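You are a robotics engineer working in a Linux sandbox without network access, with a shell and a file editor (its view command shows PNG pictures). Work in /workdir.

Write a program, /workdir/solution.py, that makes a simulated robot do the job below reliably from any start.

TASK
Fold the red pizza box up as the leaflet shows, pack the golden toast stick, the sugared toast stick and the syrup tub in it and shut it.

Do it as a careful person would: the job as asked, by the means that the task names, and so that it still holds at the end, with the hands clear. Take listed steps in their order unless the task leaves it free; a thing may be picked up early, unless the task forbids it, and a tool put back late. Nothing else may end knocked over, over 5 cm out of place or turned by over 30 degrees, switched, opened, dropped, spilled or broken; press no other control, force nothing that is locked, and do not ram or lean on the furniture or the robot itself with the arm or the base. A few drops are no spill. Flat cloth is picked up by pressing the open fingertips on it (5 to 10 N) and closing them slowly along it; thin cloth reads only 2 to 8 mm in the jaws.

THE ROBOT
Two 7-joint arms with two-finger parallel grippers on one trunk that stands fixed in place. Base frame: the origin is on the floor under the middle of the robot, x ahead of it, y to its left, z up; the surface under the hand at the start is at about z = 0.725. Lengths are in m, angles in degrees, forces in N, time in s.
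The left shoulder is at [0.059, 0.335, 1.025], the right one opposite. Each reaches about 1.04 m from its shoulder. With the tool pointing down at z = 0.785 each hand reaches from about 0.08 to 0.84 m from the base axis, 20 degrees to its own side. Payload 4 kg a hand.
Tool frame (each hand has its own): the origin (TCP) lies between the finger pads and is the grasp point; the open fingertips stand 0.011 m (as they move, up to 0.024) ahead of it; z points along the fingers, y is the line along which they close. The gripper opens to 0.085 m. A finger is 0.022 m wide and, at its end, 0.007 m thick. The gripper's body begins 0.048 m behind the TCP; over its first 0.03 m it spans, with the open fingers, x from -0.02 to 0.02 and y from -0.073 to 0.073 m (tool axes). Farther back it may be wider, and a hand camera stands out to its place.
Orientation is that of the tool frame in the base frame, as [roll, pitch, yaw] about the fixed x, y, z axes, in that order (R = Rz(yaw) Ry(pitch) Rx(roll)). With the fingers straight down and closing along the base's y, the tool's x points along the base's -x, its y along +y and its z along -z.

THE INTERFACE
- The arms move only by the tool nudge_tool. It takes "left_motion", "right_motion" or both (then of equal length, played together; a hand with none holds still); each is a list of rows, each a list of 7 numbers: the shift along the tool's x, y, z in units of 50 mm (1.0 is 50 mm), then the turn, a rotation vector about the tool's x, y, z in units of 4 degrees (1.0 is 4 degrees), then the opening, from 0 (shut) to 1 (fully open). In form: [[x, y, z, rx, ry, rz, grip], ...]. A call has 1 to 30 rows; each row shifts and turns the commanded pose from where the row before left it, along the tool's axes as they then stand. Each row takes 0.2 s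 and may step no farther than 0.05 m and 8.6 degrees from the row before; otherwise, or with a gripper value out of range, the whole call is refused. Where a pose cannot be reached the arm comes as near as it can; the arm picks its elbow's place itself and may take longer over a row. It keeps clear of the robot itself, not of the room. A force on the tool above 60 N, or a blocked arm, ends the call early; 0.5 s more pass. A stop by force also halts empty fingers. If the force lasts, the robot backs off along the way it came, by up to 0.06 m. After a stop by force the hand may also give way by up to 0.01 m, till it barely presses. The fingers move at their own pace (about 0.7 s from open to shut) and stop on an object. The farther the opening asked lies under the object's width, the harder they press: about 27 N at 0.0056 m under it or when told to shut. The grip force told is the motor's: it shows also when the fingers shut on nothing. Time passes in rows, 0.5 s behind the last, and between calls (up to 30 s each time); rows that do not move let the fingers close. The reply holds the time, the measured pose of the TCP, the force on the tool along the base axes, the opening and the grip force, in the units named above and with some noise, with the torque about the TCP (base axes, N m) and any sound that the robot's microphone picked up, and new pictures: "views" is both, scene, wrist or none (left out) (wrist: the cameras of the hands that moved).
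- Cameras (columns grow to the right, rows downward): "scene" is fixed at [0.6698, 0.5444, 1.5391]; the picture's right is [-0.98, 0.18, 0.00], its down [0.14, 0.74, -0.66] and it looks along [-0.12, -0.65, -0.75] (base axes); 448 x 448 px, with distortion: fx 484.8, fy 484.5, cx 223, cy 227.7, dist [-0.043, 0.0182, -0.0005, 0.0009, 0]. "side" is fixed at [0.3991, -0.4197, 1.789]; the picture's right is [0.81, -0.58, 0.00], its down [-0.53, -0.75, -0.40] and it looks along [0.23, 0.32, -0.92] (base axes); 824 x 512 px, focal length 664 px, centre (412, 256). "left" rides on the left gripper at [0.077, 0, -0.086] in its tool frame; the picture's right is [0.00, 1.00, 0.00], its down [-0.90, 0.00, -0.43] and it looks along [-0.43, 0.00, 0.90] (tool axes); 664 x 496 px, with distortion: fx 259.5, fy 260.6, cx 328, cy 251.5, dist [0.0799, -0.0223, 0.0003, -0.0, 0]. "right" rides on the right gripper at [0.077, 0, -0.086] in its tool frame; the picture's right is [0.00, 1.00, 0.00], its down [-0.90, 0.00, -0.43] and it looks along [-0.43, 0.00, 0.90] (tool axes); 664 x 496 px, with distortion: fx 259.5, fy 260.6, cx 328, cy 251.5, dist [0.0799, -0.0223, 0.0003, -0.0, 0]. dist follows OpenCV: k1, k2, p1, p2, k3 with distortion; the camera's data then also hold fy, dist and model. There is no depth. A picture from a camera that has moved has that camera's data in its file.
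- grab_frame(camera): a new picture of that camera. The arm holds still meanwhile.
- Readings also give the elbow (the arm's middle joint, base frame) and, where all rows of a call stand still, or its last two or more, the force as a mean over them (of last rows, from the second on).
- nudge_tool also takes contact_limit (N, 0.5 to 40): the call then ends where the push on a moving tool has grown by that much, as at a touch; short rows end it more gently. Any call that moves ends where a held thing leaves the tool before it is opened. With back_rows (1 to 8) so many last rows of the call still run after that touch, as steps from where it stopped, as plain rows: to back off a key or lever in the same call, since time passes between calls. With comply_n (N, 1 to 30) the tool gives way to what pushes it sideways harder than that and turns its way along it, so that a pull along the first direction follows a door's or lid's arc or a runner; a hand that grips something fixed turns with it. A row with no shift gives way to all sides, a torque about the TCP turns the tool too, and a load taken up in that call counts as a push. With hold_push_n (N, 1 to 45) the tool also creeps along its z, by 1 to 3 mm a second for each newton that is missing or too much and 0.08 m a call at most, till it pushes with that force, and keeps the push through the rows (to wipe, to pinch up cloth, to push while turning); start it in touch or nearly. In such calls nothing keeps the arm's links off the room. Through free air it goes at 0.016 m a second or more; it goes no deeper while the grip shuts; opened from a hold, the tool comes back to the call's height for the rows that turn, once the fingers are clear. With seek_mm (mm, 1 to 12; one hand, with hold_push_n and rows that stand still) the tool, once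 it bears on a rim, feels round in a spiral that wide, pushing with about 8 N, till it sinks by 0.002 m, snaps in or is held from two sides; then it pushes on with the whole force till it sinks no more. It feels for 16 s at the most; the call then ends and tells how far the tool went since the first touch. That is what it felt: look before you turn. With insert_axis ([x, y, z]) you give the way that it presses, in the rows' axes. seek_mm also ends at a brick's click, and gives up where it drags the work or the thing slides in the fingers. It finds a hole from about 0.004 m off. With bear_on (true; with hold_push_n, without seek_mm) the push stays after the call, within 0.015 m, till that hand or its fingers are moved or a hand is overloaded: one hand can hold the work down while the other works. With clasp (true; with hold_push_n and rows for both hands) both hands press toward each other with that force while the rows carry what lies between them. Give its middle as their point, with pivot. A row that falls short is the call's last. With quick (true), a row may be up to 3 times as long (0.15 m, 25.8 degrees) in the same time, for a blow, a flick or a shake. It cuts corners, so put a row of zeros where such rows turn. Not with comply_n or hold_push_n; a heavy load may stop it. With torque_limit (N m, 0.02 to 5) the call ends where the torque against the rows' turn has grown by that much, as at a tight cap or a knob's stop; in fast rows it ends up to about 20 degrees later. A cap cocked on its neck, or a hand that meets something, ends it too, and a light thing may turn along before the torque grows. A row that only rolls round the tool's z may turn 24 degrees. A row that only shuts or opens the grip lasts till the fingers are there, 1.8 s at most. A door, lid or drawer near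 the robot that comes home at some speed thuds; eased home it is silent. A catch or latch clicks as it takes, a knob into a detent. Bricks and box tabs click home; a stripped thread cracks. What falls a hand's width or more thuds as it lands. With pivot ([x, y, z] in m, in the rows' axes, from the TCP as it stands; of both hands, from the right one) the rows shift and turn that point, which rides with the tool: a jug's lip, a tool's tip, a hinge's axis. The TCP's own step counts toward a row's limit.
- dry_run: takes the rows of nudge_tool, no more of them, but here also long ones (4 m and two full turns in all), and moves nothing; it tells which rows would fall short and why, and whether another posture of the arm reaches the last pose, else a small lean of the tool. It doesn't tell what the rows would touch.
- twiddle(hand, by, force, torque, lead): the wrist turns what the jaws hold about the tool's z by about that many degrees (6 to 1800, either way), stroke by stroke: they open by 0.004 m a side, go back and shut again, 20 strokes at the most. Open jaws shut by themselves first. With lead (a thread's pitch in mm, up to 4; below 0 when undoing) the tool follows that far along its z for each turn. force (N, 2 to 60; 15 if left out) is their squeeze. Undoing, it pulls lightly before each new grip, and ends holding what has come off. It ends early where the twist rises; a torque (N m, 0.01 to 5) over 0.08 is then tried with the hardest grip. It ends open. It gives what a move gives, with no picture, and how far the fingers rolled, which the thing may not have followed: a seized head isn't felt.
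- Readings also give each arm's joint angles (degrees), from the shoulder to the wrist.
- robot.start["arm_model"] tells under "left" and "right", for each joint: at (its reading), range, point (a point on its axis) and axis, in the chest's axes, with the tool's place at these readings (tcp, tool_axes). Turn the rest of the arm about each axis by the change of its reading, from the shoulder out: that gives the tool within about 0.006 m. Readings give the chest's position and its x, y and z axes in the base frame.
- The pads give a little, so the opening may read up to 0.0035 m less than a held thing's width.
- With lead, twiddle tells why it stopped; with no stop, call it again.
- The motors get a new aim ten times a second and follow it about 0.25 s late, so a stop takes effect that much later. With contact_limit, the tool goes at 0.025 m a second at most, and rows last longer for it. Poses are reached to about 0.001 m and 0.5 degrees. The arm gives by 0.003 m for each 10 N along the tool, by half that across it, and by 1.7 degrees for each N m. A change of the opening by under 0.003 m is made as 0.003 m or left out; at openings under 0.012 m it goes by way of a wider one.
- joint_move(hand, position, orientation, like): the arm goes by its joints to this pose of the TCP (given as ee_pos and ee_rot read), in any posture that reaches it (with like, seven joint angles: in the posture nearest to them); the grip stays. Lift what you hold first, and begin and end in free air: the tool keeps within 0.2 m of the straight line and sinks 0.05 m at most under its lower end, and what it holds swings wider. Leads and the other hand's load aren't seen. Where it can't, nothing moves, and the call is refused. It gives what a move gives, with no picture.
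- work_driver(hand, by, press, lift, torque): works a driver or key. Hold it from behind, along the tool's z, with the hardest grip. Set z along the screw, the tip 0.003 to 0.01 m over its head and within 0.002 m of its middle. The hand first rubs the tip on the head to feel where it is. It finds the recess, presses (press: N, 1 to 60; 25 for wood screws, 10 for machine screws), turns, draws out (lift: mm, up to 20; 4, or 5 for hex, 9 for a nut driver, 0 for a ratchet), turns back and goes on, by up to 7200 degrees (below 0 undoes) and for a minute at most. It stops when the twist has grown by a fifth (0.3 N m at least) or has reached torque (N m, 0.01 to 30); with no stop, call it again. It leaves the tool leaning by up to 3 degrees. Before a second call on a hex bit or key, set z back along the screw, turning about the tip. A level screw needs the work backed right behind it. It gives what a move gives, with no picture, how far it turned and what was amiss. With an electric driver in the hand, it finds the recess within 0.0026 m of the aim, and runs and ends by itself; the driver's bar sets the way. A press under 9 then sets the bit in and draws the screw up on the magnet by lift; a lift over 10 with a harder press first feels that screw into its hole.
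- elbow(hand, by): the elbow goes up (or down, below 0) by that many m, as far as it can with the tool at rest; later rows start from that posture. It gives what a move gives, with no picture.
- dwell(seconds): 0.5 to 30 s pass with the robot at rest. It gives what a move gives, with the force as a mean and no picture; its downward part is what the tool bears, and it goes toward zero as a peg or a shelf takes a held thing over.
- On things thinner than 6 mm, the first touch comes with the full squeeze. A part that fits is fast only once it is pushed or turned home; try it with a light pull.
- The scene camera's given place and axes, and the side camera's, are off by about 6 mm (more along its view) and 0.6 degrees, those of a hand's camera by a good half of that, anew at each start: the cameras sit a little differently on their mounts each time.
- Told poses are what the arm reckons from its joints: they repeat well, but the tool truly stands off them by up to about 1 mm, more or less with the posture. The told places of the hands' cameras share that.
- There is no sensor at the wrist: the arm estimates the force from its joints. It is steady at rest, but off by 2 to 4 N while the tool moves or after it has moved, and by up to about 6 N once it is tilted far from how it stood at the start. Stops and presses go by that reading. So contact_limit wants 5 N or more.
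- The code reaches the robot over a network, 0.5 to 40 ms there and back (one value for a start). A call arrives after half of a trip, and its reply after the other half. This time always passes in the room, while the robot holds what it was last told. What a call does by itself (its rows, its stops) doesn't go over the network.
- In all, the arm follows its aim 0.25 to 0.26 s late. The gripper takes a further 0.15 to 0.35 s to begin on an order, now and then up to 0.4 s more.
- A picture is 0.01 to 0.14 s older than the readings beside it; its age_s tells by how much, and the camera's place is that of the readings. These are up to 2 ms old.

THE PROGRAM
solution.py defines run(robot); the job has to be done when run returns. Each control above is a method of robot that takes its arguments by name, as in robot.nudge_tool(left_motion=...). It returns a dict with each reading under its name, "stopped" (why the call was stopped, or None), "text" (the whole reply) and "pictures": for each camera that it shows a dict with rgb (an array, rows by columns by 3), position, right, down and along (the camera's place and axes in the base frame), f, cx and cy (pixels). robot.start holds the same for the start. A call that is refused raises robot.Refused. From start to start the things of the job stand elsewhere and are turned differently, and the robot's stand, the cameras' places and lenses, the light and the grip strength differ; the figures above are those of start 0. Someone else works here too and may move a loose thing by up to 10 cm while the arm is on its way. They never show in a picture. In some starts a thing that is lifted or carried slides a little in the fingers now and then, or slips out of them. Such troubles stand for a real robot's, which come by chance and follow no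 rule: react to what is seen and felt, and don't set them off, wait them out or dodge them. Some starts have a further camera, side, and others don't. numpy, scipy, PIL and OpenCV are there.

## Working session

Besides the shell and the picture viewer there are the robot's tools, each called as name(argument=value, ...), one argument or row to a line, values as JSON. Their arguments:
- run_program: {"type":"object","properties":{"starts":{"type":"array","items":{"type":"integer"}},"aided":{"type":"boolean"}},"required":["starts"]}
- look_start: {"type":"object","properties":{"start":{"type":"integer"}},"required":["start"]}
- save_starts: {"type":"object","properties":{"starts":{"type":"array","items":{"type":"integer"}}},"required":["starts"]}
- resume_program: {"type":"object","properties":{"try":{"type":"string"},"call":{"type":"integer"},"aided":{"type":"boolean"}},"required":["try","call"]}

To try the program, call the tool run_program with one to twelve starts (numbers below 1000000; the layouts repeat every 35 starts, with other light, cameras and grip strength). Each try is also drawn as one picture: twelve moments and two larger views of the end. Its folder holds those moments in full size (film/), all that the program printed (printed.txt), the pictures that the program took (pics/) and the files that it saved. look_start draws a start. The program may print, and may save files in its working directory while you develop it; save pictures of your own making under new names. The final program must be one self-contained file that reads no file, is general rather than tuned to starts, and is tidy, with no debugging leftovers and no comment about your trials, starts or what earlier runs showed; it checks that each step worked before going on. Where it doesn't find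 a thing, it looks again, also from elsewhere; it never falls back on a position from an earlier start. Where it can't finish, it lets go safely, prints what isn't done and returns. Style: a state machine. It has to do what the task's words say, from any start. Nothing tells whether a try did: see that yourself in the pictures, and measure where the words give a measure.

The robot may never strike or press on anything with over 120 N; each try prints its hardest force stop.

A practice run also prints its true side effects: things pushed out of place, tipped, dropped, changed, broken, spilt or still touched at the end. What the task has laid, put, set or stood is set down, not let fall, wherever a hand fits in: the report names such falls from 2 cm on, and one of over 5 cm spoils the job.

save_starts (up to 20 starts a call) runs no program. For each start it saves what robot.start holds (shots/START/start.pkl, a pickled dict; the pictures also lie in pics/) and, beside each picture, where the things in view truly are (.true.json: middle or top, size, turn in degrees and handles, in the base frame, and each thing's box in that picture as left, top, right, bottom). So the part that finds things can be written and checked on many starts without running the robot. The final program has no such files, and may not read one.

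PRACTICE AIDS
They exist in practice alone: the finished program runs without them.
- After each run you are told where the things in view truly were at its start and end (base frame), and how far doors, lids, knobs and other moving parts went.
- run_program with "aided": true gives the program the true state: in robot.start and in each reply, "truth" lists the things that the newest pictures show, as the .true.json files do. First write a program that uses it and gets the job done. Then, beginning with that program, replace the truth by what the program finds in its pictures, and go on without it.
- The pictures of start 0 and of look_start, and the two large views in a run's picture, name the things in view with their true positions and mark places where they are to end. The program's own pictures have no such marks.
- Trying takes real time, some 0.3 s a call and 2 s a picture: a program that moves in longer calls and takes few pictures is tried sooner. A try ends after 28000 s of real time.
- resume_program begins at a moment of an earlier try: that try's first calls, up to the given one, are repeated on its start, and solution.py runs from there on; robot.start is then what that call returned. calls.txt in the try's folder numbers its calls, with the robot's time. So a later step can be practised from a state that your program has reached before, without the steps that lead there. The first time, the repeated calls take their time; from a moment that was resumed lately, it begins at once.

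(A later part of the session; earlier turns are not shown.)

```bash
cd /workdir; cat src/a_geom.py src/b_card.py
```

```text
"""Fold the red pizza box, pack two toast sticks and a syrup tub in it, and shut it.

Lengths are in mm and angles in degrees. The box's own frame has its origin on the table under the middle
of the base, y toward the lid and z up. Card springs back, so free-standing panels are creased well past
square. One hand pins the card while the other folds; the hand cameras check every step.
"""
import re
from collections import Counter

import cv2
import numpy as np
from scipy.spatial.transform import Rotation

HANDS = ('left', 'right')
OTHER = {'left': 'right', 'right': 'left'}
TABLE = 725.0


class Snag(Exception):
    """A step went amiss and is to be begun anew."""


class Trouble(Exception):
    """The job cannot be carried through."""


# ---------------------------------------------------------------- geometry

def sind(a):
    return np.sin(np.radians(a))


def cosd(a):
    return np.cos(np.radians(a))


def wrap(a, middle=0):
    return (a - middle + 180) % 360 - 180 + middle


def heading(a):
    return np.array([cosd(a), sind(a), 0.0])


def bearing(v):
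    return np.degrees(np.arctan2(v[1], v[0]))


def turn(rotvec):
    return Rotation.from_rotvec(np.array(rotvec, float), degrees=True).as_matrix()


def tip_ahead(width):
    """How far the fingertips stand ahead of the TCP at this opening."""
    return np.sqrt(57 ** 2 - (width / 2 - 6) ** 2) - 32.8


class Pose:
    """A hand's TCP, the bearing of its camera side, its lean from the vertical (a rotation vector) and its opening."""

    def __init__(self, p, bearing, lean, width):
        self.p, self.lean = np.array(p, float), np.array(lean, float)
        self.bearing, self.width = float(bearing), float(width)
        self.R = turn(self.lean) @ turn((0, 0, self.bearing)) @ np.diag([1.0, -1.0, -1.0])

    @classmethod
    def from_axes(cls, p, R, width):
        axis = np.cross(R[:, 2], (0, 0, 1))
        size = np.linalg.norm(axis)
        lean = axis / max(size, 1e-9) * np.degrees(np.arctan2(size, -R[2, 2]))
        return cls(p, bearing(turn(-lean) @ R[:, 0]), lean, width)

    def toward(self, other, t):
        return Pose(self.p + (other.p - self.p) * t, self.bearing + (other.bearing - self.bearing) * t,
                    self.lean + (other.lean - self.lean) * t, other.width)

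    def but(self, shift=(0, 0, 0), width=None):
        return Pose(self.p + shift, self.bearing, self.lean, self.width if width is None else width)

    def above(self, height):
        """This pose, lifted if need be till the fingertips are `height` over the table."""
        return self.but((0, 0, max(0, TABLE + height - self.tip()[2])))

    def tip(self, at=(0, 0)):
        return self.p + self.R @ (at[0], at[1], tip_ahead(self.width))


class Frame:
    """A frame that lies on the table."""

    def __init__(self, x, y, yaw):
        self.origin, self.yaw, self.R = np.array([x, y, TABLE]), yaw, turn((0, 0, yaw))

    def out(self, p):
        return self.origin + np.asarray(p, float) @ self.R.T

    def into(self, p):
        return (np.asarray(p, float) - self.origin) @ self.R

    def sub(self, x, y, yaw):
        return Frame(*self.out((x, y, 0))[:2], self.yaw + yaw)

    def pose(self, tip, camera, lean=0, toward=0, width=0, at=(0, 0)):
        """The pose that puts the fingertips (the point `at` in their plane) on `tip`."""
        pose = Pose((0, 0, 0), camera + self.yaw, lean * heading(toward + self.yaw + 90), width)
        return pose.but(self.out(tip) - pose.tip(at))


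ROOM = Frame(0, 0, 0)


# ---------------------------------------------------------------- pictures

class View:
    """One picture and its camera. `mount` corrects the told place and axes, in the camera's own axes."""

    def __init__(self, name, picture, mount=np.zeros(6)):
        self.name, self.mount = name, mount
        self.rgb = np.asarray(picture['rgb'], np.float32)
        self.told_place = np.array(picture['position']) * 1000
        self.told_axes = Rotation.from_matrix([picture[k] for k in ('right', 'down', 'along')]).as_matrix()
        self.focal = np.array([picture['f'], picture.get('fy', picture['f'])])
        self.centre = np.array([picture['cx'], picture['cy']])
        self.dist = picture.get('dist', np.zeros(5))
        r, g, b = cv2.split(cv2.GaussianBlur(self.rgb, (0, 0), 0.7))
        self.redness = (r + np.minimum(b, g + 12)) / 2 - g
        self.red_share = self.redness / (r + 8)
        self.dull = np.float32(r - b < 0.22 * np.percentile(r - b, 80))  # the gripper, the floor, the slate
        self.red = (1 - self.dull) * np.clip((self.red_share - 0.13) / 0.08, -1, 1)

    def against_wood(self):
        """Each pixel's warmth, yellowness and lightness, as logarithms, relative to those of the table's wood."""
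        logs = np.log(cv2.GaussianBlur(self.rgb, (0, 0), 0.8) + 8)
        tones = np.dstack([logs[..., 0] - logs[..., 2], logs[..., 1] - logs[..., 2], logs.mean(-1)])
        pixels = self.project(table_grid((600, 0), 280, 8, TABLE))
        table = self.sample(tones, pixels)
        wood = self.shows(pixels) & (table[..., 0] > 0.25) & (self.sample(self.red, pixels) < -0.4)
        return tones - np.median(table[wood], 0) if wood.any() else tones

    def camera(self):
        return self.told_place + self.mount[:3] @ self.told_axes, turn(self.mount[3:]) @ self.told_axes

    def project(self, points):
        place, axes = self.camera()
        c = (points - place) @ axes.T
        x, y = np.moveaxis(c[..., :2] / np.maximum(c[..., 2:], 1), -1, 0)
        k1, k2, p1, p2, k3 = self.dist
        rr = np.minimum(x * x + y * y, 2.6)
        k = 1 + rr * (k1 + rr * (k2 + rr * k3))
        bent = np.stack([x * k + 2 * p1 * x * y + p2 * (rr + 2 * x * x),
                         y * k + 2 * p2 * x * y + p1 * (rr + 2 * y * y)], -1)
        return bent * self.focal + self.centre

    def shows(self, pixels, border=3):
        return ((pixels >= border) & (pixels < np.array(self.rgb.shape[1::-1]) - border)).all(-1)

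    @staticmethod
    def sample(image, pixels):
        return cv2.remap(image, np.clip(pixels, -9, 9999).astype(np.float32), None, cv2.INTER_LINEAR)


def table_grid(centre, half, cell, z):
    """Points of a square, level grid; rows run along y and columns along x."""
    steps = np.arange(-round(half / cell), round(half / cell) + 1) * cell
    x, y = np.meshgrid(centre[0] + steps, centre[1] + steps)
    return np.dstack([x, y, np.full_like(x, z, float)])


def spun(image, angle):
    """A grid image turned about its middle, from x toward y."""
    middle = (image.shape[0] - 1) / 2
    return cv2.warpAffine(image, cv2.getRotationMatrix2D((middle, middle), -float(angle), 1), image.shape[:2])


def best_match(evidence, template, angles):
    """The highest correlation of the turned template with the evidence: (score, row, column, angle)."""
    found = []
    for angle in angles:
        score = cv2.filter2D(evidence, -1, spun(template, angle), borderType=cv2.BORDER_CONSTANT)
        row, column = np.unravel_index(score.argmax(), score.shape)
        found.append((score[row, column], row, column, angle))
    return max(found)


# ---------------------------------------------------------------- the card

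CARD = 3.0
SIDES = {-1: 'left', 1: 'right'}
ENDS = {-1: 'front', 1: 'back'}


class Panel:
    """A convex piece of the flat blank. Its outline begins with the two ends of its crease."""

    def __init__(self, parent, outline):
        self.parent = parent
        corners = np.c_[np.array(outline, float), np.zeros(len(outline))]
        runs = np.roll(corners, -1, 0) - corners
        lengths = np.linalg.norm(runs, axis=1)
        normals = np.cross(runs / lengths[:, None], (0, 0, 1))
        normals *= np.sign((corners[0] - corners.mean(0)) @ normals[0])
        self.hinge, self.axis = corners[0] + (0, 0, CARD / 2), np.cross((0, 0, 1), normals[0])
        self.planes = np.r_[[(0, 0, 1), (0, 0, -1)], normals]
        self.offsets = np.r_[CARD, 0, (corners * normals).sum(1)]
        self.red_planes = np.arange(len(self.planes)) < (3 if parent else 99)
        self.edges = np.concatenate([np.full(max(1, int(n / 5)), i) for i, n in enumerate(lengths)])
        shares = np.concatenate([(np.arange(n) + 1) / (n + 1) for n in np.bincount(self.edges)])
        self.rim = corners[self.edges] + shares[:, None] * runs[self.edges]
        self.rim_normals = normals[self.edges]


def cut_blank():
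    def strip(parent, y0, x0, y1, x1):
        return Panel(parent, [(-x0, y0), (x0, y0), (x1, y1), (-x1, y1)])

    panels = {'base': strip(None, -81.5, 76.5, 81.5, 76.5),
              'front wall': strip('base', -81.5, 78.5, -133, 78.5),
              'wall top': strip('front wall', -133, 73.5, -140, 73.5),
              'inner wall': strip('wall top', -140, 73.5, -188, 71.5),
              'back wall': strip('base', 81.5, 77, 133, 77),
              'lid': strip('back wall', 133, 71.5, 286, 71.5),
              'flap': strip('lid', 286, 67, 328, 56)}
    side = np.array([(76.5, -78.5), (76.5, 78.5), (127.5, 78.5), (127.5, -78.5)])
    ear = np.array([(79.5, 78.5), (125.7, 78.5), (125.7, 117), (116.3, 137.2), (79.5, 137.2)])
    wing = np.array([(71.5, 139), (71.5, 279), (115, 263), (115, 187), (106, 169), (96, 154.4), (85, 144)])
    tab = np.array([(25, -188), (59, -188), (57, -191), (27, -191)])
    for s, name in SIDES.items():
        panels[f'{name} tab'] = Panel('inner wall', tab * (s, 1))
        panels[f'{name} side'] = Panel('base', side * (s, 1))
        panels[f'{name} wing'] = Panel('lid', wing * (s, 1))
        for t, end in ENDS.items():
            panels[f'{name} {end} ear'] = Panel(f'{name} side', ear * (s, t))
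    for panel in panels.values():
        if panel.parent:
            child = panel.hinge - (0, 0, CARD / 2)
            parent = panels[panel.parent]
            parent.red_planes |= np.abs(parent.planes @ child - parent.offsets) < 0.1
    return panels


PANELS = cut_blank()


class Card:
    """The box as it is believed to be: `state` holds its x, y and yaw and the fold of each panel."""

    def __init__(self, x, y, yaw):
        self.state = {'x': x, 'y': y, 'yaw': yaw, **dict.fromkeys(PANELS, 0.0)}

    @property
    def frame(self):
        return Frame(self.state['x'], self.state['y'], self.state['yaw'])

    def put(self, frame):
        self.state.update(x=frame.origin[0], y=frame.origin[1], yaw=frame.yaw)

    def placed(self):
        """Each panel's turn and shift, from the flat blank to the room."""
        frame = self.frame
        places = {None: (frame.R, frame.origin)}
        for name, panel in PANELS.items():
            R, shift = places[panel.parent]
            fold = turn(panel.axis * self.state[name])
            places[name] = R @ fold, shift + R @ (panel.hinge - fold @ panel.hinge)
        return places

    def cast(self, eye, targets):
        """For the rays from the eye through the targets (depth 1): the depth of the first hit, and whether it is red."""
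        depth, red = np.full(len(targets), np.inf), np.zeros(len(targets), bool)
        places = self.placed()
        for name, panel in PANELS.items():
            R, shift = places[name]
            rate = (targets - eye) @ R @ panel.planes.T
            t = (panel.offsets - panel.planes @ ((eye - shift) @ R)) / np.where(rate == 0, 1e-9, rate)
            entries = np.where(rate < 0, t, -np.inf)
            enter = entries.max(1)
            hit = (enter < np.where(rate >= 0, t, np.inf).min(1)) & (enter < depth)
            depth[hit], red[hit] = enter[hit], panel.red_planes[entries.argmax(1)[hit]]
        return depth, red

    def borders(self, view):
        """The points at which this view should show a red face end: panel names, places on the blank, normals."""
        eye, places = view.camera()[0], self.placed()
        names, flat, points, normals = [], [], [], []
        for name, panel in PANELS.items():
            R, shift = places[name]
            near = CARD * (((eye - shift) @ R)[2] > CARD / 2)
            creased = panel.red_planes[2 + panel.edges]
            rim = np.r_[panel.rim + (0, 0, near), panel.rim[creased] + (0, 0, CARD - near)]
            rays = rim @ R.T + shift - eye
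            outward = np.r_[panel.rim_normals, panel.rim_normals[creased]] @ R.T
            across = np.cross(rays, np.cross(outward, R[:, 2]))
            across *= np.sign((across * outward).sum(1, keepdims=True))
            across /= np.linalg.norm(across, axis=1, keepdims=True) + 1e-9
            names += [name] * len(rim)
            flat.append(rim), points.append(rays + eye), normals.append(across)
        names, flat, points, normals = np.array(names), np.vstack(flat), np.vstack(points), np.vstack(normals)
        pixel = np.linalg.norm(points - eye, axis=1, keepdims=True) / view.focal[0]
        depth, red = self.cast(eye, np.vstack([points + k * pixel * normals for k in (-0.3, -2.5, 0.7, 2.2)]))
        depth, red = depth.reshape(4, -1), red.reshape(4, -1)
        keep = red[0] & red[1] & ~red[2] & ~red[3] & (depth[0] > 0.985) & view.shows(view.project(points))
        return names[keep], flat[keep], normals[keep]

    def locate(self, names, flat):
        points, places = np.zeros_like(flat), self.placed()
        for name in set(names):
            points[names == name] = flat[names == name] @ places[name][0].T + places[name][1]
        return points

    def observe(self, view, reach):
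        """Seek each border within `reach` pixels of where it should be."""
        names, flat, normals = self.borders(view)
        if not len(names):
            return None
        points = self.locate(names, flat)
        pixels = view.project(points)
        along = view.project(points + np.cross(points - view.camera()[0], normals) / 300) - pixels
        across = along[:, ::-1] * (1, -1) / np.linalg.norm(along, axis=1, keepdims=True)
        across *= np.sign((across * (view.project(points + normals) - pixels)).sum(1, keepdims=True))
        steps = np.arange(-reach - 3, reach + 3.1, 0.5)
        lines = pixels[:, None] + steps[None, :, None] * across[:, None]
        redness, share = view.sample(view.redness, lines), view.sample(view.red_share, lines)
        inner, outer = slice(0, -12), slice(12, None)
        fall = np.maximum(redness[:, 4:-8] - redness[:, 8:-4], 0)
        real = (share[:, inner] > 0.15) & (redness[:, 9:-3] < 0.62 * redness[:, inner]) & view.shows(lines[:, outer], 0)
        offsets = steps[6:-6]
        best = (fall * real * np.exp(-(offsets / (reach + 1)) ** 2)).argmax(1)
        near = np.abs(offsets - offsets[best][:, None]) <= 1.01
        weight = near * fall ** 2 + 1e-9
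        offset = (weight * offsets).sum(1) / weight.sum(1)
        hidden = view.sample(view.dull, lines[:, [len(steps) // 2 - 5, len(steps) // 2 + 6]]).max(1) > 0.5
        return {'names': names, 'flat': flat, 'across': across, 'seen': pixels + offset[:, None] * across,
                'found': real[np.arange(len(best)), best], 'offset': offset, 'hidden': hidden}

    def fit(self, views, folds=(), mounts=(), reaches=(20, 12, 7, 4, 3, 2), without=()):
        """Fit the box's place, the named folds and the given camera mounts to the red borders in the views."""
        slots = [(self.state, key, 30) for key in ('x', 'y', 'yaw')] + [(self.state, name, 5) for name in folds]
        slots += [(mount, i, 4 if i < 3 else 0.4) for mount in mounts for i in range(6)]
        prior = np.array([store[key] if store is self.state else 0 for store, key, _ in slots])
        stiffness = 1 / np.array([spread for _, _, spread in slots]) ** 2
        for reach in reaches:
            sightings = [(view, seen) for view in views if (seen := self.observe(view, reach))]
            if not sightings:
                return
            for _, seen in sightings:
                seen['found'] &= ~np.isin(seen['names'], without)

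            def misses():
                return np.concatenate([((s['seen'] - view.project(self.locate(s['names'], s['flat']))) * s['across'])
                                       .sum(1)[s['found']] for view, s in sightings])

            miss, slopes = misses(), []
            for store, key, _ in slots:
                store[key] += 0.05
                slopes.append((miss - misses()) / 0.05)
                store[key] -= 0.05
            slopes, step = np.array(slopes).T, np.zeros(len(slots))
            pull = stiffness * (prior - [store[key] for store, key, _ in slots])
            for scale in (0.6, 0.4, 0.25, 0.25):
                weighted = slopes.T / (1 + ((miss - slopes @ step) / (scale * reach)) ** 2) ** 2
                step = np.linalg.solve(weighted @ slopes + np.diag(stiffness), weighted @ miss + pull)
            for (store, key, _), change in zip(slots, step):
                store[key] += change

    def agreement(self, view, reach=2):
        """How many borders the view bears out, and how many it belies."""
        seen = self.observe(view, reach)
        return (seen['found'].sum(), (~seen['found'] & ~seen['hidden']).sum()) if seen else (0, 0)

    def merit(self, view):
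        """How well the box accounts for the view, by its borders and by the red that it covers."""
        covered = np.zeros(view.red.shape, np.uint8)
        for name, (R, shift) in list(self.placed().items())[1:]:
            outline = view.project((PANELS[name].rim + (0, 0, CARD / 2)) @ R.T + shift)
            cv2.fillPoly(covered, [np.int32(16 * outline)], 1, shift=4)
        found, missed = self.agreement(view, 3)
        return found - missed + view.red[covered > 0].sum() / 30

    def measure(self, view, folds):
        """Fit the box to one view, trying each of the named folds at every angle. Tell whether the fit is sound."""
        moving = list(folds)
        for name, panel in PANELS.items():
            moving += [name] * (panel.parent in moving)
        self.fit([view], without=moving)
        for _ in range(3):
            for name in folds:
                merits = {self.state[name]: self.merit(view) + 5}
                for angle in range(-23 if 'ear' in name else 1, 125, 4):
                    self.state[name] = angle
                    merits[angle] = self.merit(view)
                self.state[name] = max(merits, key=merits.get)
            bent = [name for name in PANELS if name in moving or abs(self.state[name]) > 5 or 'ear' in name]
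            self.fit([view], bent, reaches=(9, 6, 4, 3, 2))
            found, missed = self.agreement(view)
            if found > 8 * missed:
                break
        return found > 40 and found > 2.5 * missed

    def search(self, views, centre, half, turns):
        """Match the box's outline, as folded, anywhere near `centre` and at any of these yaws."""
        cell, frame = 5, self.frame
        grid = table_grid(centre, half + 340, cell, TABLE + CARD)
        evidence = np.zeros(grid.shape[:2], np.float32)
        for view in views:
            pixels = view.project(grid)
            evidence += view.shows(pixels) * view.sample(view.red, pixels)
        own = frame.out(table_grid((0, 0), 360, cell, CARD))
        red = np.isfinite(self.cast(views[0].camera()[0], own.reshape(-1, 3))[0]).reshape(own.shape[:2]).astype(np.float32)
        template = 2 * red - cv2.dilate(red, np.ones((11, 11)))
        score, row, column, yaw = best_match(evidence, template, turns)
        self.state.update(x=grid[row, column, 0], y=grid[row, column, 1], yaw=float(yaw))
        return score / red.sum()
```

```bash
cd /workdir; cat src/c_food.py; cat dev/shim.py; cat dev/build.py; cat dev/kin.py; ls dev runs | tail -80
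```

```text
# ---------------------------------------------------------------- the food

SLATE = 8.0
SLATE_HALVES = np.array([100, 60])


def find_slate(views):
    """The slate's frame: a dark, neutral oblong with wood all round it."""
    grid = table_grid((600, 130), 440, 5, TABLE + SLATE)
    evidence = np.zeros(grid.shape[:2], np.float32)
    for view in views:
        pixels = view.project(grid)
        warmth, _, light = np.moveaxis(view.sample(view.against_wood(), pixels), -1, 0)
        slate = (warmth < -0.2) & (light < -0.05) & (light > -1.1)
        wood = (np.abs(warmth) < 0.15) & (light > -0.8)
        evidence += view.shows(pixels) * (slate * 1.0 - wood) / len(views)
    beyond = (np.abs(table_grid((0, 0), 150, 5, 0)[..., :2]) - SLATE_HALVES).max(-1)
    inside, round_it = beyond <= 0, (beyond > 0) & (beyond <= 20)
    template = (inside / inside.sum() - round_it / round_it.sum()).astype(np.float32)
    score, row, column, yaw = best_match(evidence, template, range(0, 180, 5))
    return Frame(*grid[row, column, :2], yaw) if score > 0.6 else None


class Food:
    """A thing to pack. On slate, wood or red card, a golden one is yellower than what is round it, a pale one lighter."""

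    def __init__(self, name, length, width, golden, seen_at, grip, berth, push=0):
        self.name, self.length, self.width, self.golden, self.seen_at = name, length, width, golden, seen_at
        self.grip, self.berth, self.push = grip, berth, push
        self.round = length == width
        self.frame, self.floor, self.packed = None, SLATE, False
        if self.round:
            self.normals = np.array([heading(a) for a in range(0, 360, 30)])
            self.rim = self.normals * width / 2
        else:
            sides = [((x, s * width / 2, 0), (0, s, 0)) for s in (-1, 1) for x in np.linspace(-36, 36, 7)]
            ends = [((s * length / 2, y, 0), (s, 0, 0)) for s in (-1, 1) for y in (-4, 4)]
            self.rim, self.normals = np.array(sides + ends).transpose(1, 0, 2)

    def find(self, view, area, halves):
        """Seek the thing in an oblong area: a patch of its shape and hue that stands out all along its rim."""
        warmth, yellowness, light = np.moveaxis(view.against_wood(), -1, 0)
        tint = yellowness if self.golden else light - (warmth + yellowness) / 3
        hue = yellowness > 0.06 if self.golden else (yellowness < 0.06) & (warmth < 0.05) & (light > -0.5)
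        cell = 2
        grid = table_grid((0, 0), max(halves) + self.length / 2 + 12, cell, self.floor + self.seen_at)
        pixels = view.project(area.out(grid))
        outer = cv2.GaussianBlur(np.where(view.shows(pixels), view.sample(tint, pixels), 3), (0, 0), 0.8)
        inner = np.where(view.sample(np.float32(hue), pixels) > 0.3, outer, -3)
        rows, columns = np.nonzero((np.abs(grid[..., :2]) <= halves).all(-1) & (self.round | (inner > -3)))
        found = [(-1, 0, 0, 0)]
        for yaw in ([0] if self.round else range(0, 180, 4)) if len(rows) else ():
            ins, outs = (np.rint((self.rim + gap * self.normals) @ turn((0, 0, yaw)).T / cell).astype(int)
                         for gap in (-6, 8))
            steps = [inner[rows + a[1], columns + a[0]] - outer[rows + b[1], columns + b[0]] for a, b in zip(ins, outs)]
            contrast = np.partition(steps, 1, axis=0)[1]
            best = contrast.argmax()
            found.append((contrast[best], *grid[rows[best], columns[best], :2], yaw))
        self.contrast, *place = max(found)
        if self.contrast < 0.19:
            return False
        self.frame = area.sub(*place)
        ring = view.project(self.frame.out(self.rim + 11 * self.normals + (0, 0, self.floor)))[None]
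        if np.median(view.sample(view.red, ring)) > 0:
            self.floor = CARD
        else:
            self.floor = SLATE if (view.sample(warmth, ring) < -0.25).mean() > 0.25 else 0.0
        self.centre_on(view, tint)
        return True

    def centre_on(self, view, tint):
        """Fit the thing's rim to where its tint falls off."""
        steps = np.arange(-9, 9.1, 0.5)
        lines = self.rim[:, None] + steps[:, None] * self.normals[:, None] + (0, 0, self.floor + self.seen_at)
        rates = np.c_[self.normals[:, :2], np.radians(np.cross(self.rim, self.normals)[:, 2]), np.ones(len(self.rim))]
        for _ in range(3):
            values = view.sample(tint, view.project(self.frame.out(lines)))
            fall = np.maximum(values[:, :-6] - values[:, 6:], 1e-3) ** 4
            self.frame = self.frame.sub(*np.linalg.lstsq(rates, fall @ steps[3:-3] / fall.sum(1), 1e-6)[0][:3])


def order_of_food():
    """The food in packing order, each with its gentle grip and its berth along the box's x."""
    return [Food('golden toast stick', 94, 27, golden=True, seen_at=12, grip=24, berth=-28),
            Food('sugared toast stick', 94, 27, golden=False, seen_at=17, grip=24, berth=14, push=-19),
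            Food('syrup tub', 46, 46, golden=False, seen_at=28, grip=41, berth=37)]




# ======================= dev shim (not part of the final program)
import builtins, pickle, itertools, traceback, time, os
from scipy.spatial import cKDTree
np.set_printoptions(precision=1, suppress=True, linewidth=200)
_log = open('log.txt', 'w')
def print(*a):
    _log.write(' '.join(str(x) for x in a)+'\n'); _log.flush()
def _boxes(w):
    g=w/85; t=tip_ahead(w); w=w/2; k=63+10*g
    B=[(-11,11,w,w+7,t-12,t),(-11,11,w,w+14,t-40,t-12),(-19,19,w+3,w+24,t-55,t-36),(-19,19,10,(w+24+k)/2,-45,t-50),(-19,19,10,k,-72,-42)]
    B+= [(a,b,-d,-c,e,f) for a,b,c,d,e,f in B]
    B+=[(-20,20,-38,38,-80,-48),(-40,40,-40,40,-260,-80),(-50,50,-50,50,-350,-260),(-60,-35,-23,23,-125,-85),(60,100,-20,20,-118,-82),(35,85,-46,46,-165,-128)]
    return B
_C={}
def _cl(w):
    w=round(w/8.5)*8.5
    if w not in _C:
        P=[]
        for a,b,c,d,e,f in _boxes(w):
            G=np.array(list(itertools.product(*[np.linspace(u,v,max(2,int((v-u)/8)+2)) for u,v in((a,b),(c,d),(e,f))])))
            G=G[(G[:,0]==a)|(G[:,0]==b)|(G[:,1]==c)|(G[:,1]==d)|(G[:,2]==e)|(G[:,2]==f)]
            if (a,b,c,d) in((-40,40,-40,40),(-50,50,-50,50)): G[:,:2]*=(b/np.maximum(np.hypot(G[:,0],G[:,1]),b))[:,None]
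            P.append(G)
        P=np.vstack(P); _C[w]=(P,cKDTree(P))
    return _C[w]
def _gap(a,b):
    if np.linalg.norm(a.p-b.p)>300: return 99,None,None
    A,T=_cl(a.width); B,_=_cl(b.width)
    d,i=T.query((B@b.R.T+b.p-a.p)@a.R,distance_upper_bound=30); j=d.argmin()
    return (round(d[j]),A[i[j]].round(),B[j].round()) if np.isfinite(d[j]) else (30,None,None)
_AB={'front wall':'FW','wall top':'WT','inner wall':'IW','back wall':'BW','lid':'L','flap':'LF','left side':'LS','right side':'RS','left wing':'LW','right wing':'RW','left front ear':'LFE','right front ear':'RFE','left back ear':'LBE','right back ear':'RBE'}
class _Proxy:
    def __init__(s, r, n0=0): s.r=r; s.start=r.start; s.Refused=r.Refused; s.n=n0; s.T={}; s.job=None; s.note(r.start)
    def note(s, res):
        s.fresh={}
        for t in res.get('truth') or []:
            n=t['name'].replace('red pizza box','').strip().replace('lid wing','wing').replace('lid flap','flap') or 'box'; s.T[n]=s.fresh[n]=t
    def __getattr__(s, name):
        def call(**kw):
            res=getattr(s.r,name)(**kw); s.n+=1; s.note(res); s.last=res
            extra=[l for l in res['text'].split('\n') if l and not l.startswith(('t:','left_','right_','chest','left joints','right joints','hardest','stops so'))]
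            if extra and name!='grab_frame': print('   !!',s.n,extra)
            return res
        return call
    def tline(s, only=None):
        T=s.fresh; out=[]
        if 'box' in T: t=T['box']; out.append('%.0f %.0f %.0f'%(t['centre'][0]*1000,t['centre'][1]*1000,t['yaw']%360)+(' tilt %s'%t['tilt'] if t['tilt'] else ''))
        return ' '.join(out+[f"{a}={T[n]['now']:.0f}" for n,a in _AB.items() if n in T and 'now' in T[n] and abs(T[n]['now'])>0.6])
_rows=Arms.rows_through
def _rows2(self,*a):
    path=_rows(self,*a); n=min(30,len(path)-1)
    g=min((_gap(*path[i]) for i in sorted({*range(1,n+1,3),n})),key=lambda v:v[0])
    if g[0]<11: print('   GAP',self.robot.n+1,*g)
    return path
Arms.rows_through=_rows2
_go=Arms.go
def _go2(self,left=(),right=(),**kw):
    import sys
    fr=sys._getframe(1); names=[]
    while fr and len(names)<2:
        if fr.f_code.co_name not in('move','_go2','_view2'): names.append(fr.f_code.co_name)
        fr=fr.f_back
    try: _go(self,left,right,**kw)
    finally:
        P=self.robot; F=P.job.card.frame; o=[]
        for h,w in zip(HANDS,(left,right)):
            if len(w):
                m=self.measured(h); q=np.round(self.reading[h+'_joint angles']).astype(int); ez=self.reading[h+'_elbow'][2]
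                o.append(f"{h[0]} {F.into(m.tip()).round(0)} e{((m.p-self.aim[h].p)@F.R).round(0)} F{(self.force(h)@F.R).round(0)} w{self.opening(h):.0f}/{self.squeeze(h):.0f}"+(f' ELBOW {ez} {q}' if ez<1.12 else f' Q {q}' if abs(q[6])>165 or abs(q[5])>108 or abs(q[4])>160 else ''))
        if names[0]!='view': print(f" [{P.n}] {self.reading['t']:.0f}s {'<'.join(names)}",' | '.join(o).replace('. ',' ').replace('.]',']'),'||',P.tline())
Arms.go=_go2
_view=Arms.view
def _view2(self,camera):
    v=_view(self,camera); P=self.robot
    v.tag=P.n
    pickle.dump((dict(P.job.card.state),P.fresh,{k:m.copy() for k,m in self.mounts.items()}),open(f'view_{P.n:03d}_{camera}.pkl','wb'))
    return v
Arms.view=_view2
_measure=Card.measure
def _measure2(self,view,folds):
    t0=time.process_time(); ok=_measure(self,view,folds); T=_P.fresh; s=self.state; e=''
    if 'box' in T:
        t=T['box']; e='err %.1f %.1f %.1f'%(s['x']-t['centre'][0]*1000,s['y']-t['centre'][1]*1000,wrap(s['yaw']-t['yaw']))
    print(f"  SEE {view.tag} {view.name} {'ok' if ok else 'BAD'} {tuple(map(int,self.agreement(view)))} at {s['x']:.0f} {s['y']:.0f} {s['yaw']%360:.1f}",e,' '.join(f"{_AB[n]}={s[n]:.0f}"+(f"({T[n]['now']:.0f})" if n in T else '') for n in folds),'%.1fs'%(time.process_time()-t0))
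    return ok
Card.measure=_measure2
_find=Food.find
def _find2(self,view,area,halves):
    ok=_find(self,view,area,halves); t=_P.fresh.get(self.name); e=''
    if ok and t: e='err %.1f %.1f %.1f z %.0f'%(*(self.frame.origin[:2]-np.array(t['centre'][:2])*1000),wrap(2*(self.frame.yaw-t['yaw']))/2,t['centre'][2]*1000-725)
    print(f"  FOOD {view.tag} {self.name} {halves} {ok} c={self.contrast:.2f} floor {self.floor}",self.frame.origin[:2] if ok else '',e)
    return ok
Food.find=_find2
def _run_states(self):
    while self.state:
        name=self.state.__name__
        print(f'== {name} @ {_P.n} t={self.arms.reading["t"]:.0f}', {k:m.round(1).tolist() for k,m in self.arms.mounts.items()} if name=='fold_sides' and not self.attempts['folding the left side'] else '')
        fr=lambda f: f and (*f.origin[:2],f.yaw)
        pickle.dump(dict(state=name,card=dict(self.card.state),slate=fr(self.slate),work=fr(self.work_place),turn=self.turning_place,attempts=dict(self.attempts),mounts=self.arms.mounts,clicks=self.arms.clicks,
            aim={h:(p.p,p.bearing,p.lean,p.width) for h,p in self.arms.aim.items()},food=[(fr(f.frame),f.floor,f.packed) for f in self.food],model=_P.start['arm_model']),open(f'job_{_P.n:03d}.pkl','wb'))
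        if name==STOP_AT: return
        one=self.state
        def once():
            self.next=one(); return None
        once.__name__=name
        self.next=None; self.state=once; depth=sum(self.attempts.values())
        try: self.state=one; self.state=one()
        except Snag as snag:
            print(f'SNAG {name}: {snag}'); self.attempt('getting past snags',12); self.let_go()
Job.run=_run_states
def run(robot):
    global _P
    _P=_Proxy(robot, RESUME_N)
    try:
        d=pickle.loads(RESUME) if RESUME else None
        if d: _P.start=dict(robot.start,arm_model=d['model'])
        job=_P.job=Job(_P)
        if d:
            fr=lambda t: t and Frame(*t)
            job.state=getattr(job,d['state']); job.card.state.update(d['card']); job.slate=fr(d['slate']); job.work_place=fr(d['work']); job.attempts.update(d['attempts']); job.turning_place=d['turn']
            job.arms.mounts=d['mounts']; job.arms.clicks=d['clicks']; job.arms.aim={h:Pose(*a) for h,a in d['aim'].items()}
            for f,(a,b,c) in zip(job.food,d['food']): f.frame,f.floor,f.packed=fr(a),b,c
        try: job.run(); print('DONE' if not job.state else 'STOPPED AT', job.state and job.state.__name__)
        except (Trouble, robot.Refused) as t:
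            print('TROUBLE',t); job.let_go(); print(job.undone())
    except Exception: print(traceback.format_exc())
    builtins.print(open('log.txt').read().strip().split('\n')[-1])
#!/usr/bin/env python3
"""build.py final | build.py [stop=state] [resume=run:call]"""
import sys,glob
o=dict(a.split('=') for a in sys.argv[1:] if '=' in a)
src=''.join(open(f).read() for f in sorted(glob.glob('/workdir/src/*.py')))
if 'final' not in sys.argv:
    blob,n=None,0
    if 'resume' in o:
        r,n=o['resume'].split(':'); n=int(n); blob=open(glob.glob(f'/workdir/runs/{r}*/job_{n:03d}.pkl')[0],'rb').read()
    src+=open('/workdir/dev/shim.py').read()+f"\nSTOP_AT={o.get('stop')!r}\nRESUME_N={n}\nRESUME={blob!r}\n"
if 'extra' in o: src+=open(o['extra']).read()
compile(src,'s','exec'); open('/workdir/solution.py','w').write(src)
import numpy as np, pickle
from scipy.spatial.transform import Rotation as Rot
from scipy.optimize import least_squares
M=pickle.load(open('/workdir/shots/0/start.pkl','rb'))['arm_model']
CH=np.array([0,0,1.0248])
def Rz(a): return Rot.from_euler('z', a, degrees=True).as_matrix()
def Ry(a): return Rot.from_euler('y', a, degrees=True).as_matrix()
DOWN=np.diag([-1.,1,-1])
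def ori(cam, lean=0, toward=0): return Rz(toward) @ Ry(lean) @ Rz(-toward) @ Rz(cam - 180) @ DOWN
def fk(h,q):
    m=M[h]; R=np.eye(3); t=np.zeros(3); pts=[]
    for i in range(7):
        p=np.array(m['point'][i]); pts.append(R@p+t+CH)
        Q=Rot.from_rotvec(np.array(m['axis'][i])/np.linalg.norm(m['axis'][i])*np.radians(q[i]-m['at'][i])).as_matrix()
        t=R@(p-Q@p)+t; R=R@Q
    return R@m['tcp']+t+CH, R@np.array(m['tool_axes']).T, np.array(pts)
def ik(h,p,R,q3=-30,q0=None):
    lo,hi=np.array(M[h]['range']).T
    best=None
    for s7 in (-120,0,120):
        x0=np.array([0,50,q3,80,10,60,s7],float) if q0 is None else np.array(q0,float)
        def res(q):
            a,A,_=fk(h,q); return np.r_[(a-p)*1000,Rot.from_matrix(A@R.T).as_rotvec()*300,(q[2]-q3)*0.02]
        r=least_squares(res,np.clip(x0,lo+1,hi-1),bounds=(lo,hi),max_nfev=60)
        if best is None or r.cost<best.cost: best=r
        if r.cost<0.3: break
    return best.x,np.linalg.norm(best.fun[:6]),fk(h,best.x)[2]
e4.py
e5.py
e6.py
e7.py
e8.py
e9.py
fitk.py
ftest.py
gap.py
hand.py
kin.py
l
lib0.py
lib1.py
lib2.py
log.sh
mk.sh
mtest.py
off.py
ops.py
s
sheet.py
shim.py
show.py
topdown.py
x_slide.py

runs:
003_start0
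004_start0
005_start24
006_start24
007_start24
008_start24
009_start24
010_start24
011_start24
012_start24
013_start24
014_start24
015_start24
016_start24
017_start26
018_start26
019_start26
020_start26
021_start26
022_start26
023_start26
024_start26
025_start26
026_start26
027_start26
028_start26
029_start26
030_start26
031_start26
032_start26
033_start26
034_start26
035_start26
036_start26
037_start26
038_start26
039_start26
040_start26
041_start26
042_start26
043_start1
043_start28
044_start26
045_start1
045_start23
045_start28
046_start23
046_start5
047_start20
047_start23
047_start25
047_start3
```

```bash
cd /workdir; cat dev/l dev/s dev/b; for r in 046_start5 047_start23 047_start20 047_start25; do echo "=== $r"; W=260 dev/l $r "== raise_back" | head -24; done
```

```text
#!/bin/bash
# l RUNPREFIX [from-state-regex] : compact log
for d in /workdir/runs/$1*; do echo "--- $d"; sed 's/  */ /g; s/\[ /[/g; s/; the commanded pose.*//; s/-0 /0 /g' $d/log.txt | grep -v "rise<\|station<" | sed -n "/${2:-.}/,\$p" | cut -c1-${W:-200}; done
#!/usr/bin/env python3
"""summary of runs: states, and anything odd"""
import sys,glob,re
for pat in sys.argv[1:]:
  for d in sorted(glob.glob(f'/workdir/runs/{pat}*')):
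    print('---',d.split('/')[-1]); line=''
    for l in open(d+'/log.txt'):
        l=re.sub(' +',' ',l.strip()).split('; the commanded')[0]; odd=False
        m=re.match(r'== (\w+) @ (\d+)',l)
        if m: line+=f' {m.group(1).split("_")[-1][:5]}@{m.group(2)}'; continue
        if l.startswith('['):
            F=[float(x) for f in re.findall(r'F\[([^\]]*)\]',l) for x in f.split()]
            odd='ELBOW' in l or ' Q [' in l or max(map(abs,F),default=0)>46 or re.search(r'tilt ([3-9]|\d\d)',l)
        elif l.startswith('SEE'):
            e=re.search(r'err (\S+) (\S+) (\S+)',l); f,mi=map(int,re.search(r'\((\d+), (\d+)\)',l).groups())
            odd='BAD' in l or mi>f/3 or (e and 'sides' in line+seen_ and (max(abs(float(e.group(1))),abs(float(e.group(2))))>4.5 or abs(float(e.group(3)))>1.5)) or any(abs(int(a)-int(b))>12 for a,b in re.findall(r'=(-?\d+)\((-?\d+)\)',l))
        elif l.startswith('FOOD'):
            e=re.search(r'err (\S+) (\S+)',l); odd='False' in l or (e and max(abs(float(e.group(1))),abs(float(e.group(2))))>4.5)
        else: odd=not ('click, click' in l or ('left the tool' in l and l.startswith('!!')))
        seen_=globals().get('seen_','') if 'surve' not in line else ''
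        if odd:
            if line: print(line); seen_+=line; line=''
            print('    ',l[:210])
#!/bin/bash
# brief log: states, snags, bad sights
for d in /workdir/runs/$1*; do echo "--- $d"; sed 's/  */ /g; s/\[ /[/g; s/; the commanded pose.*//; s/-0 /0 /g' $d/log.txt | grep -v "^ \[" | grep -v "SEE .* ok ([0-9]*, [0-9]*) at [^A-Z]*s$" | sed -n "/${2:-.}/,\$p" | cut -c1-${W:-170}; done
=== 046_start5
--- /workdir/runs/046_start5
== raise_back @ 279 t=511 
 SEE 283 right ok (113, 2) at 510 -122 180.1 err 0.3 0.4 0.1 0.2s
 [284] 520s press<pin l [-11 16 6] e[-1 1 10] F[3 -2 16] w0/22 || 511 -122 180 FW=89 WT=89 IW=90 LS=89 RS=89 RW=97 LFE=90 RFE=90 LBE=84 RBE=92
 [285] 521s press<pin l [-11 16 6] e[-1 1 15] F[6 -5 24] w0/22 || 511 -123 180 FW=89 WT=89 IW=90 LS=89 RS=89 RW=97 LFE=90 RFE=90 LBE=84 RBE=92
 [286] 523s raise_back<_run_states r [69 246 22] e[0 -1 1] F[-1 0 -0] w3/27 || 511 -123 180 FW=89 WT=89 IW=90 LF=55 LS=89 RS=89 RW=98 LFE=90 LBE=84 RBE=92
 [288] 532s raise_back<_run_states r [70 52 166] e[1 1 1] F[1 4 -7] w3/27 || 515 -119 175 FW=89 WT=89 IW=90 BW=90 LF=16 LS=89 RS=89 RW=94 LFE=90 LBE=90 RBE=92
 [289] 536s raise_back<_run_states r [69 186 241] e[0 0 1] F[0 -1 0] w34/0 || 516 -125 179 FW=89 WT=89 IW=90 BW=38 LF=32 LS=89 RS=89 LFE=90 RFE=90 LBE=85 RBE=92
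 SEE 293 right ok (250, 1) at 512 -121 179.0 err -1.6 0.5 0.0 BW=36(37) L=1(-1) LF=30(32) 1.5s
== pack @ 293 t=542 
 FOOD 297 golden toast stick [100 60] True c=0.53 floor 8.0 [648.3 28.3] err 0.3 0.3 -0.7 z 18
 [298] 550s pick<pack l [-134 -153 73] e[-1 -1 -0] F[0 1 3] w41/0 || 514 -122 179 FW=89 WT=89 IW=90 LS=89 LFE=90 RFE=90
 FOOD 300 golden toast stick (14, 14) True c=0.33 floor 8.0 [648.7 30.8] err 0.7 2.8 -0.8 z 18
 [301] 553s pick<pack l [-134 -155 11] e[0 -1 0] F[1 2 2] w41/0 || 514 -122 179 FW=89 WT=89 IW=90 LS=89 LFE=90 RFE=90
 [302] 555s pick<pack l [-134 -155 11] e[0 0 -0] F[2 0 2] w26/6 || 514 -122 179 FW=89 WT=89 IW=90 LS=89 LFE=90 RFE=90
 [303] 556s carry<lay l [-134 -155 48] e[0 -1 0] F[-1 1 1] w26/6 || 514 -122 179 FW=89 WT=89 IW=90 LS=89 LFE=90 RFE=90
 [304] 558s carry<lay l [-28 -1 72] e[0 -1 -0] F[-2 2 2] w26/5 || 514 -122 179 FW=89 WT=89 IW=90 BW=37 LS=89 RS=89 LW=97 LFE=90 RFE=90 LBE=85 RBE=92
 SEE 306 left ok (91, 9) at 516 -122 178.8 err 1.5 0.4 -0.2 0.2s
 [307] 561s carry<lay l [-28 -1 6] e[0 -1 -0] F[-1 2 3] w26/6 || 514 -122 179 FW=89 WT=89 IW=90 BW=37 LS=89 RS=89 LW=97 LFE=90 RFE=90 LBE=85 RBE=92
 [308] 564s lay<pack l [-28 0 99] e[0 0 -1] F[-1 0 2] w34/0 || 515 -122 179 FW=89 WT=89 IW=90 BW=37 LS=89 RS=89 LW=97 LFE=90 RFE=90 LBE=85 RBE=92
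 SEE 312 left ok (117, 0) at 516 -122 178.8 err 1.5 -0.1 -0.2 0.2s
 FOOD 312 golden toast stick (66, 66) True c=0.54 floor 3.0 [547.4 -123.1] err 2.4 0.9 -0.7 z 13
== pack @ 312 t=568 
 FOOD 316 sugared toast stick [100 60] True c=0.46 floor 8.0 [709.1 30.4] err 1.1 -0.6 -0.6 z 18
=== 047_start23
--- /workdir/runs/047_start23
== raise_back @ 279 t=548 
 SEE 283 right ok (183, 4) at 511 -66 179.6 err 1.1 -2.3 0.6 0.3s
 [284] 559s press<pin l [-1 21 5] e[-1 1 10] F[3 -5 20] w0/18 || 511 -65 179 FW=89 WT=89 IW=90 LS=89 RS=89 RW=97 LFE=90 RFE=90 LBE=86 RBE=89
 [285] 560s press<pin l [-1 21 5] e[-1 1 15] F[5 -8 27] w0/12 || 511 -65 179 FW=89 WT=89 IW=90 LS=89 RS=89 RW=97 LFE=90 RFE=90 LBE=86 RBE=89
 [286] 562s raise_back<_run_states r [71 224 22] e[1 0 1] F[2 2 0] w3/17 || 512 -66 180 FW=89 WT=89 IW=90 LS=89 RS=89 RW=90 LFE=90 LBE=86 RBE=89
 [288] 571s raise_back<_run_states r [70 53 141] e[0 1 -1] F[2 7 0] w3/16 || 512 -66 180 FW=89 WT=89 IW=90 BW=90 L=2 LF=52 LS=89 RS=89 RW=90 LBE=90 RBE=90
 [289] 575s raise_back<_run_states r [70 169 225] e[0 0 1] F[2 2 1] w34/0 || 513 -67 180 FW=89 WT=89 IW=90 BW=39 LF=52 LS=89 RS=89 LFE=90 RFE=90 LBE=86 RBE=89
 SEE 293 right ok (283, 4) at 513 -68 180.4 err 1.1 -1.6 0.4 BW=38(38) L=1(-0) LF=51(52) 2.5s
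== pack @ 293 t=581 
 FOOD 297 golden toast stick [100 60] True c=0.58 floor 8.0 [673.4 182.8] err -1.6 -2.2 0.6 z 18
 [298] 591s pick<pack l [-161 -249 73] e[1 1 -0] F[-1 0 2] w41/0 || 512 -66 180 FW=89 WT=89 IW=90 LF=52 LFE=90
 FOOD 300 golden toast stick (14, 14) True c=0.32 floor 8.0 [672.9 184.2] err -2.1 -0.8 0.4 z 18
 [301] 593s pick<pack l [-161 -251 11] e[0 0 -0] F[0 -1 1] w41/0 || 512 -66 180 FW=89 WT=89 IW=90 LFE=90
 [302] 595s pick<pack l [-161 -251 11] e[0 0 -0] F[0 -1 1] w26/5 || 512 -66 180 FW=89 WT=89 IW=90 LFE=90
 [303] 596s carry<lay l [-161 -250 49] e[0 1 1] F[0 -1 -0] w26/4 || 512 -66 180 FW=89 WT=89 IW=90 LFE=90
 [304] 599s carry<lay l [-27 0 72] e[1 0 0] F[0 0 0] w26/5 || 512 -66 180 FW=89 WT=89 IW=90 BW=38 LS=89 RS=89 LW=95 LFE=90 RFE=90 LBE=86 RBE=89
 SEE 306 left ok (111, 16) at 509 -68 180.3 err -2.7 -1.8 0.3 0.6s
 [307] 602s carry<lay l [-26 0 7] e[2 0 0] F[0 0 2] w26/4 || 512 -66 180 FW=89 WT=89 IW=90 BW=38 LS=89 RS=89 LFE=90 RFE=90 LBE=86 RBE=89
 [308] 605s lay<pack l [-26 0 101] e[2 0 1] F[1 -1 1] w33/0 || 512 -66 180 FW=89 WT=89 IW=90 BW=38 LS=89 RS=89 LW=95 LFE=90 RFE=90 LBE=86 RBE=89
 SEE 312 left ok (150, 0) at 509 -68 180.4 err -2.6 -1.9 0.4 0.3s
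 FOOD 312 golden toast stick (66, 66) True c=0.53 floor 3.0 [533.9 -67.7] err -2.1 -0.7 0.1 z 13
== pack @ 312 t=608 
 FOOD 316 sugared toast stick [100 60] True c=0.47 floor 8.0 [615.6 199.2] err -2.4 -2.8 0.6 z 18
=== 047_start20
--- /workdir/runs/047_start20
== raise_back @ 277 t=536 
 SEE 281 right ok (162, 3) at 513 -152 180.0 err 0.5 1.3 -0.0 0.3s
 [282] 547s press<pin l [-1 21 6] e[-1 1 11] F[5 -4 16] w0/22 || 513 -153 180 FW=89 WT=88 IW=91 LS=90 RS=89 RW=96 LFE=90 RFE=90 LBE=86 RBE=92
 [283] 548s press<pin l [-2 22 6] e[-2 2 18] F[7 -7 26] w0/17 || 513 -154 180 FW=89 WT=88 IW=91 LS=90 RS=89 RW=96 LFE=90 RFE=90 LBE=86 RBE=92
 [284] 550s raise_back<_run_states r [71 223 22] e[1 0 0] F[0 2 1] w3/22 || 514 -154 180 FW=89 WT=88 IW=91 LS=90 RS=89 RW=90 LFE=90 LBE=86 RBE=92
 !! 285 ['the right wrist leant on something, up to 14 N']
 [285] 557s raise_back<_run_states r [70 55 140] e[1 3 -1] F[-3 2 -8] w3/22 || 516 -153 178 FW=89 WT=88 IW=91 BW=90 LF=55 LS=90 RS=89 RW=88 LBE=90 RBE=92
SNAG raise_back: an arm touched something
 !! 286 ['the left forearm leant on something, up to 15 N']
 [286] 559s let_go<_run_states l [-4 22 9] e[0 0 1] F[2 2 4] w24/0 | r [71 55 143] e[0 0 0] F[1 0 -1] w24/0 || 516 -147 178 FW=89 WT=88 IW=91 BW=32 LS=90 RS=89 RW=88 LFE=90 RFE=90 LBE=86 RBE=92
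letting go: an arm touched something
 [287] 560s let_go<_run_states l [-4 22 11] e[0 0 -0] F[2 1 1] w24/0 | r [71 55 144] e[0 0 -0] F[0 0 0] w24/0 || 516 -146 178 FW=89 WT=88 IW=91 BW=32 LS=90 RS=89 RW=88 LFE=90 RFE=90 LBE=86 RBE=92
 GAP 288 1 [-60. -8. -85.] [-11. -39. -111.]
== raise_back @ 290 t=573 
 SEE 294 right BAD (32, 98) at 510 -172 177.6 err -6.3 -26.0 -0.4 0.7s
 SEE 294 right BAD (32, 79) at 641 -284 267.6 err 124.5 -137.7 89.6 0.7s
SNAG raise_back: the box is not to be made out
 [295] 584s let_go<_run_states l [1 20 101] e[0 0 0] F[2 -1 2] w24/0 | r [71 223 114] e[1 0 0] F[1 0 -1] w34/0 || 516 -146 178 FW=89 WT=88 IW=91 BW=32 L=-1 LF=55 LS=90 RS=89 RW=88 LBE=86 RBE=92
== raise_back @ 298 t=594 
 SEE 302 right BAD (48, 100) at 510 -173 177.8 err -6.0 -26.8 -0.2 0.6s
 SEE 302 right BAD (33, 80) at 638 -284 267.5 err 122.2 -137.7 89.5 0.6s
SNAG raise_back: the box is not to be made out
 [303] 604s let_go<_run_states l [0 19 101] e[-1 0 0] F[2 1 2] w24/0 | r [70 224 113] e[0 0 0] F[1 0 2] w34/0 || 516 -146 178 FW=89 WT=88 IW=91 BW=32 L=-1 LF=55 LS=90 RS=89 RW=88 LBE=86 RBE=92
=== 047_start25
--- /workdir/runs/047_start25
== raise_back @ 277 t=544 
 SEE 281 right ok (160, 3) at 515 -68 179.7 err 2.0 0.5 -0.3 0.3s
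 [282] 554s press<pin l [-1 21 6] e[-1 1 11] F[6 -4 18] w0/28 || 514 -69 180 FW=90 WT=83 IW=96 LS=89 RS=89 RW=96 LFE=90 RFE=90 LBE=85 RBE=93
 [283] 555s press<pin l [-1 21 6] e[-1 1 17] F[8 -6 26] w0/28 || 514 -69 180 FW=90 WT=83 IW=96 LS=89 RS=89 RW=96 LFE=90 RFE=90 LBE=85 RBE=93
 [284] 558s raise_back<_run_states r [71 224 22] e[1 0 1] F[0 3 2] w3/33 || 515 -70 180 FW=90 WT=83 IW=96 LS=89 RS=89 RW=90 LFE=90 LBE=85 RBE=93
 !! 285 ['right hand out of reach, approached as far as the arm can: row 15 (row 15: the arm would meet the other arm; short by 0.01 m and 1.0 degrees)', 'the right wrist leant on something, up to 19 N']
 [285] 561s raise_back<_run_states r [71 78 144] e[0 0 0] F[-3 5 -10] w3/32 || 519 -67 178 FW=90 WT=83 IW=96 BW=89 L=-15 LF=54 LS=89 RS=89 RW=88 LBE=90 RBE=93
SNAG raise_back: a pose is out of reach
 !! 286 ['the right wrist leant on something, up to 10 N']
 [286] 563s let_go<_run_states l [-5 22 2] e[1 3 -6] F[1 -2 16] w27/4 | r [71 76 147] e[0 -1 1] F[-1 0 3] w24/0 || 519 -67 178 FW=90 WT=83 IW=96 BW=24 LS=89 RS=89 RW=88 LFE=90 RFE=90 LBE=86 RBE=93
letting go: an arm touched something
 [287] 564s let_go<_run_states l [-5 23 2] e[0 0 -2] F[3 -7 22] w26/3 | r [71 75 150] e[0 -1 1] F[0 1 3] w24/0 || 519 -68 178 FW=90 WT=83 IW=96 BW=24 LS=89 RS=89 RW=88 LFE=90 RFE=90 LBE=86 RBE=93
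 GAP 288 4 [-19. 16. -19.] [-19. -66. -42.]
 !! 288 ['stopped in row 4 (left hand): the held thing left the tool
 GAP 289 4 [-19. 16. -19.] [-19. -66. -42.]
== raise_back @ 291 t=577 
 SEE 295 right BAD (70, 126) at 520 -65 176.8 err 3.2 2.9 -1.2 0.7s
 SEE 295 right BAD (11, 90) at 526 -144 4.7 err 8.7 -75.6 -173.3 0.6s
SNAG raise_back: the box is not to be made out
 [296] 587s let_go<_run_states l [0 20 102] e[0 0 0] F[1 1 2] w24/0 | r [70 224 114] e[0 0 0] F[-2 0 1] w34/0 || 517 -68 178 FW=90 WT=83 IW=96 L=-6 LF=54 LS=89 RS=89 RW=88 LFE=90 LBE=86 RBE=93
== raise_back @ 299 t=598 
 SEE 303 right BAD (70, 125) at 520 -65 176.9 err 3.3 2.6 -1.1 0.6s
 SEE 303 right BAD (18, 112) at 536 -131 10.2 err 18.6 -62.7 -167.8 0.6s
```

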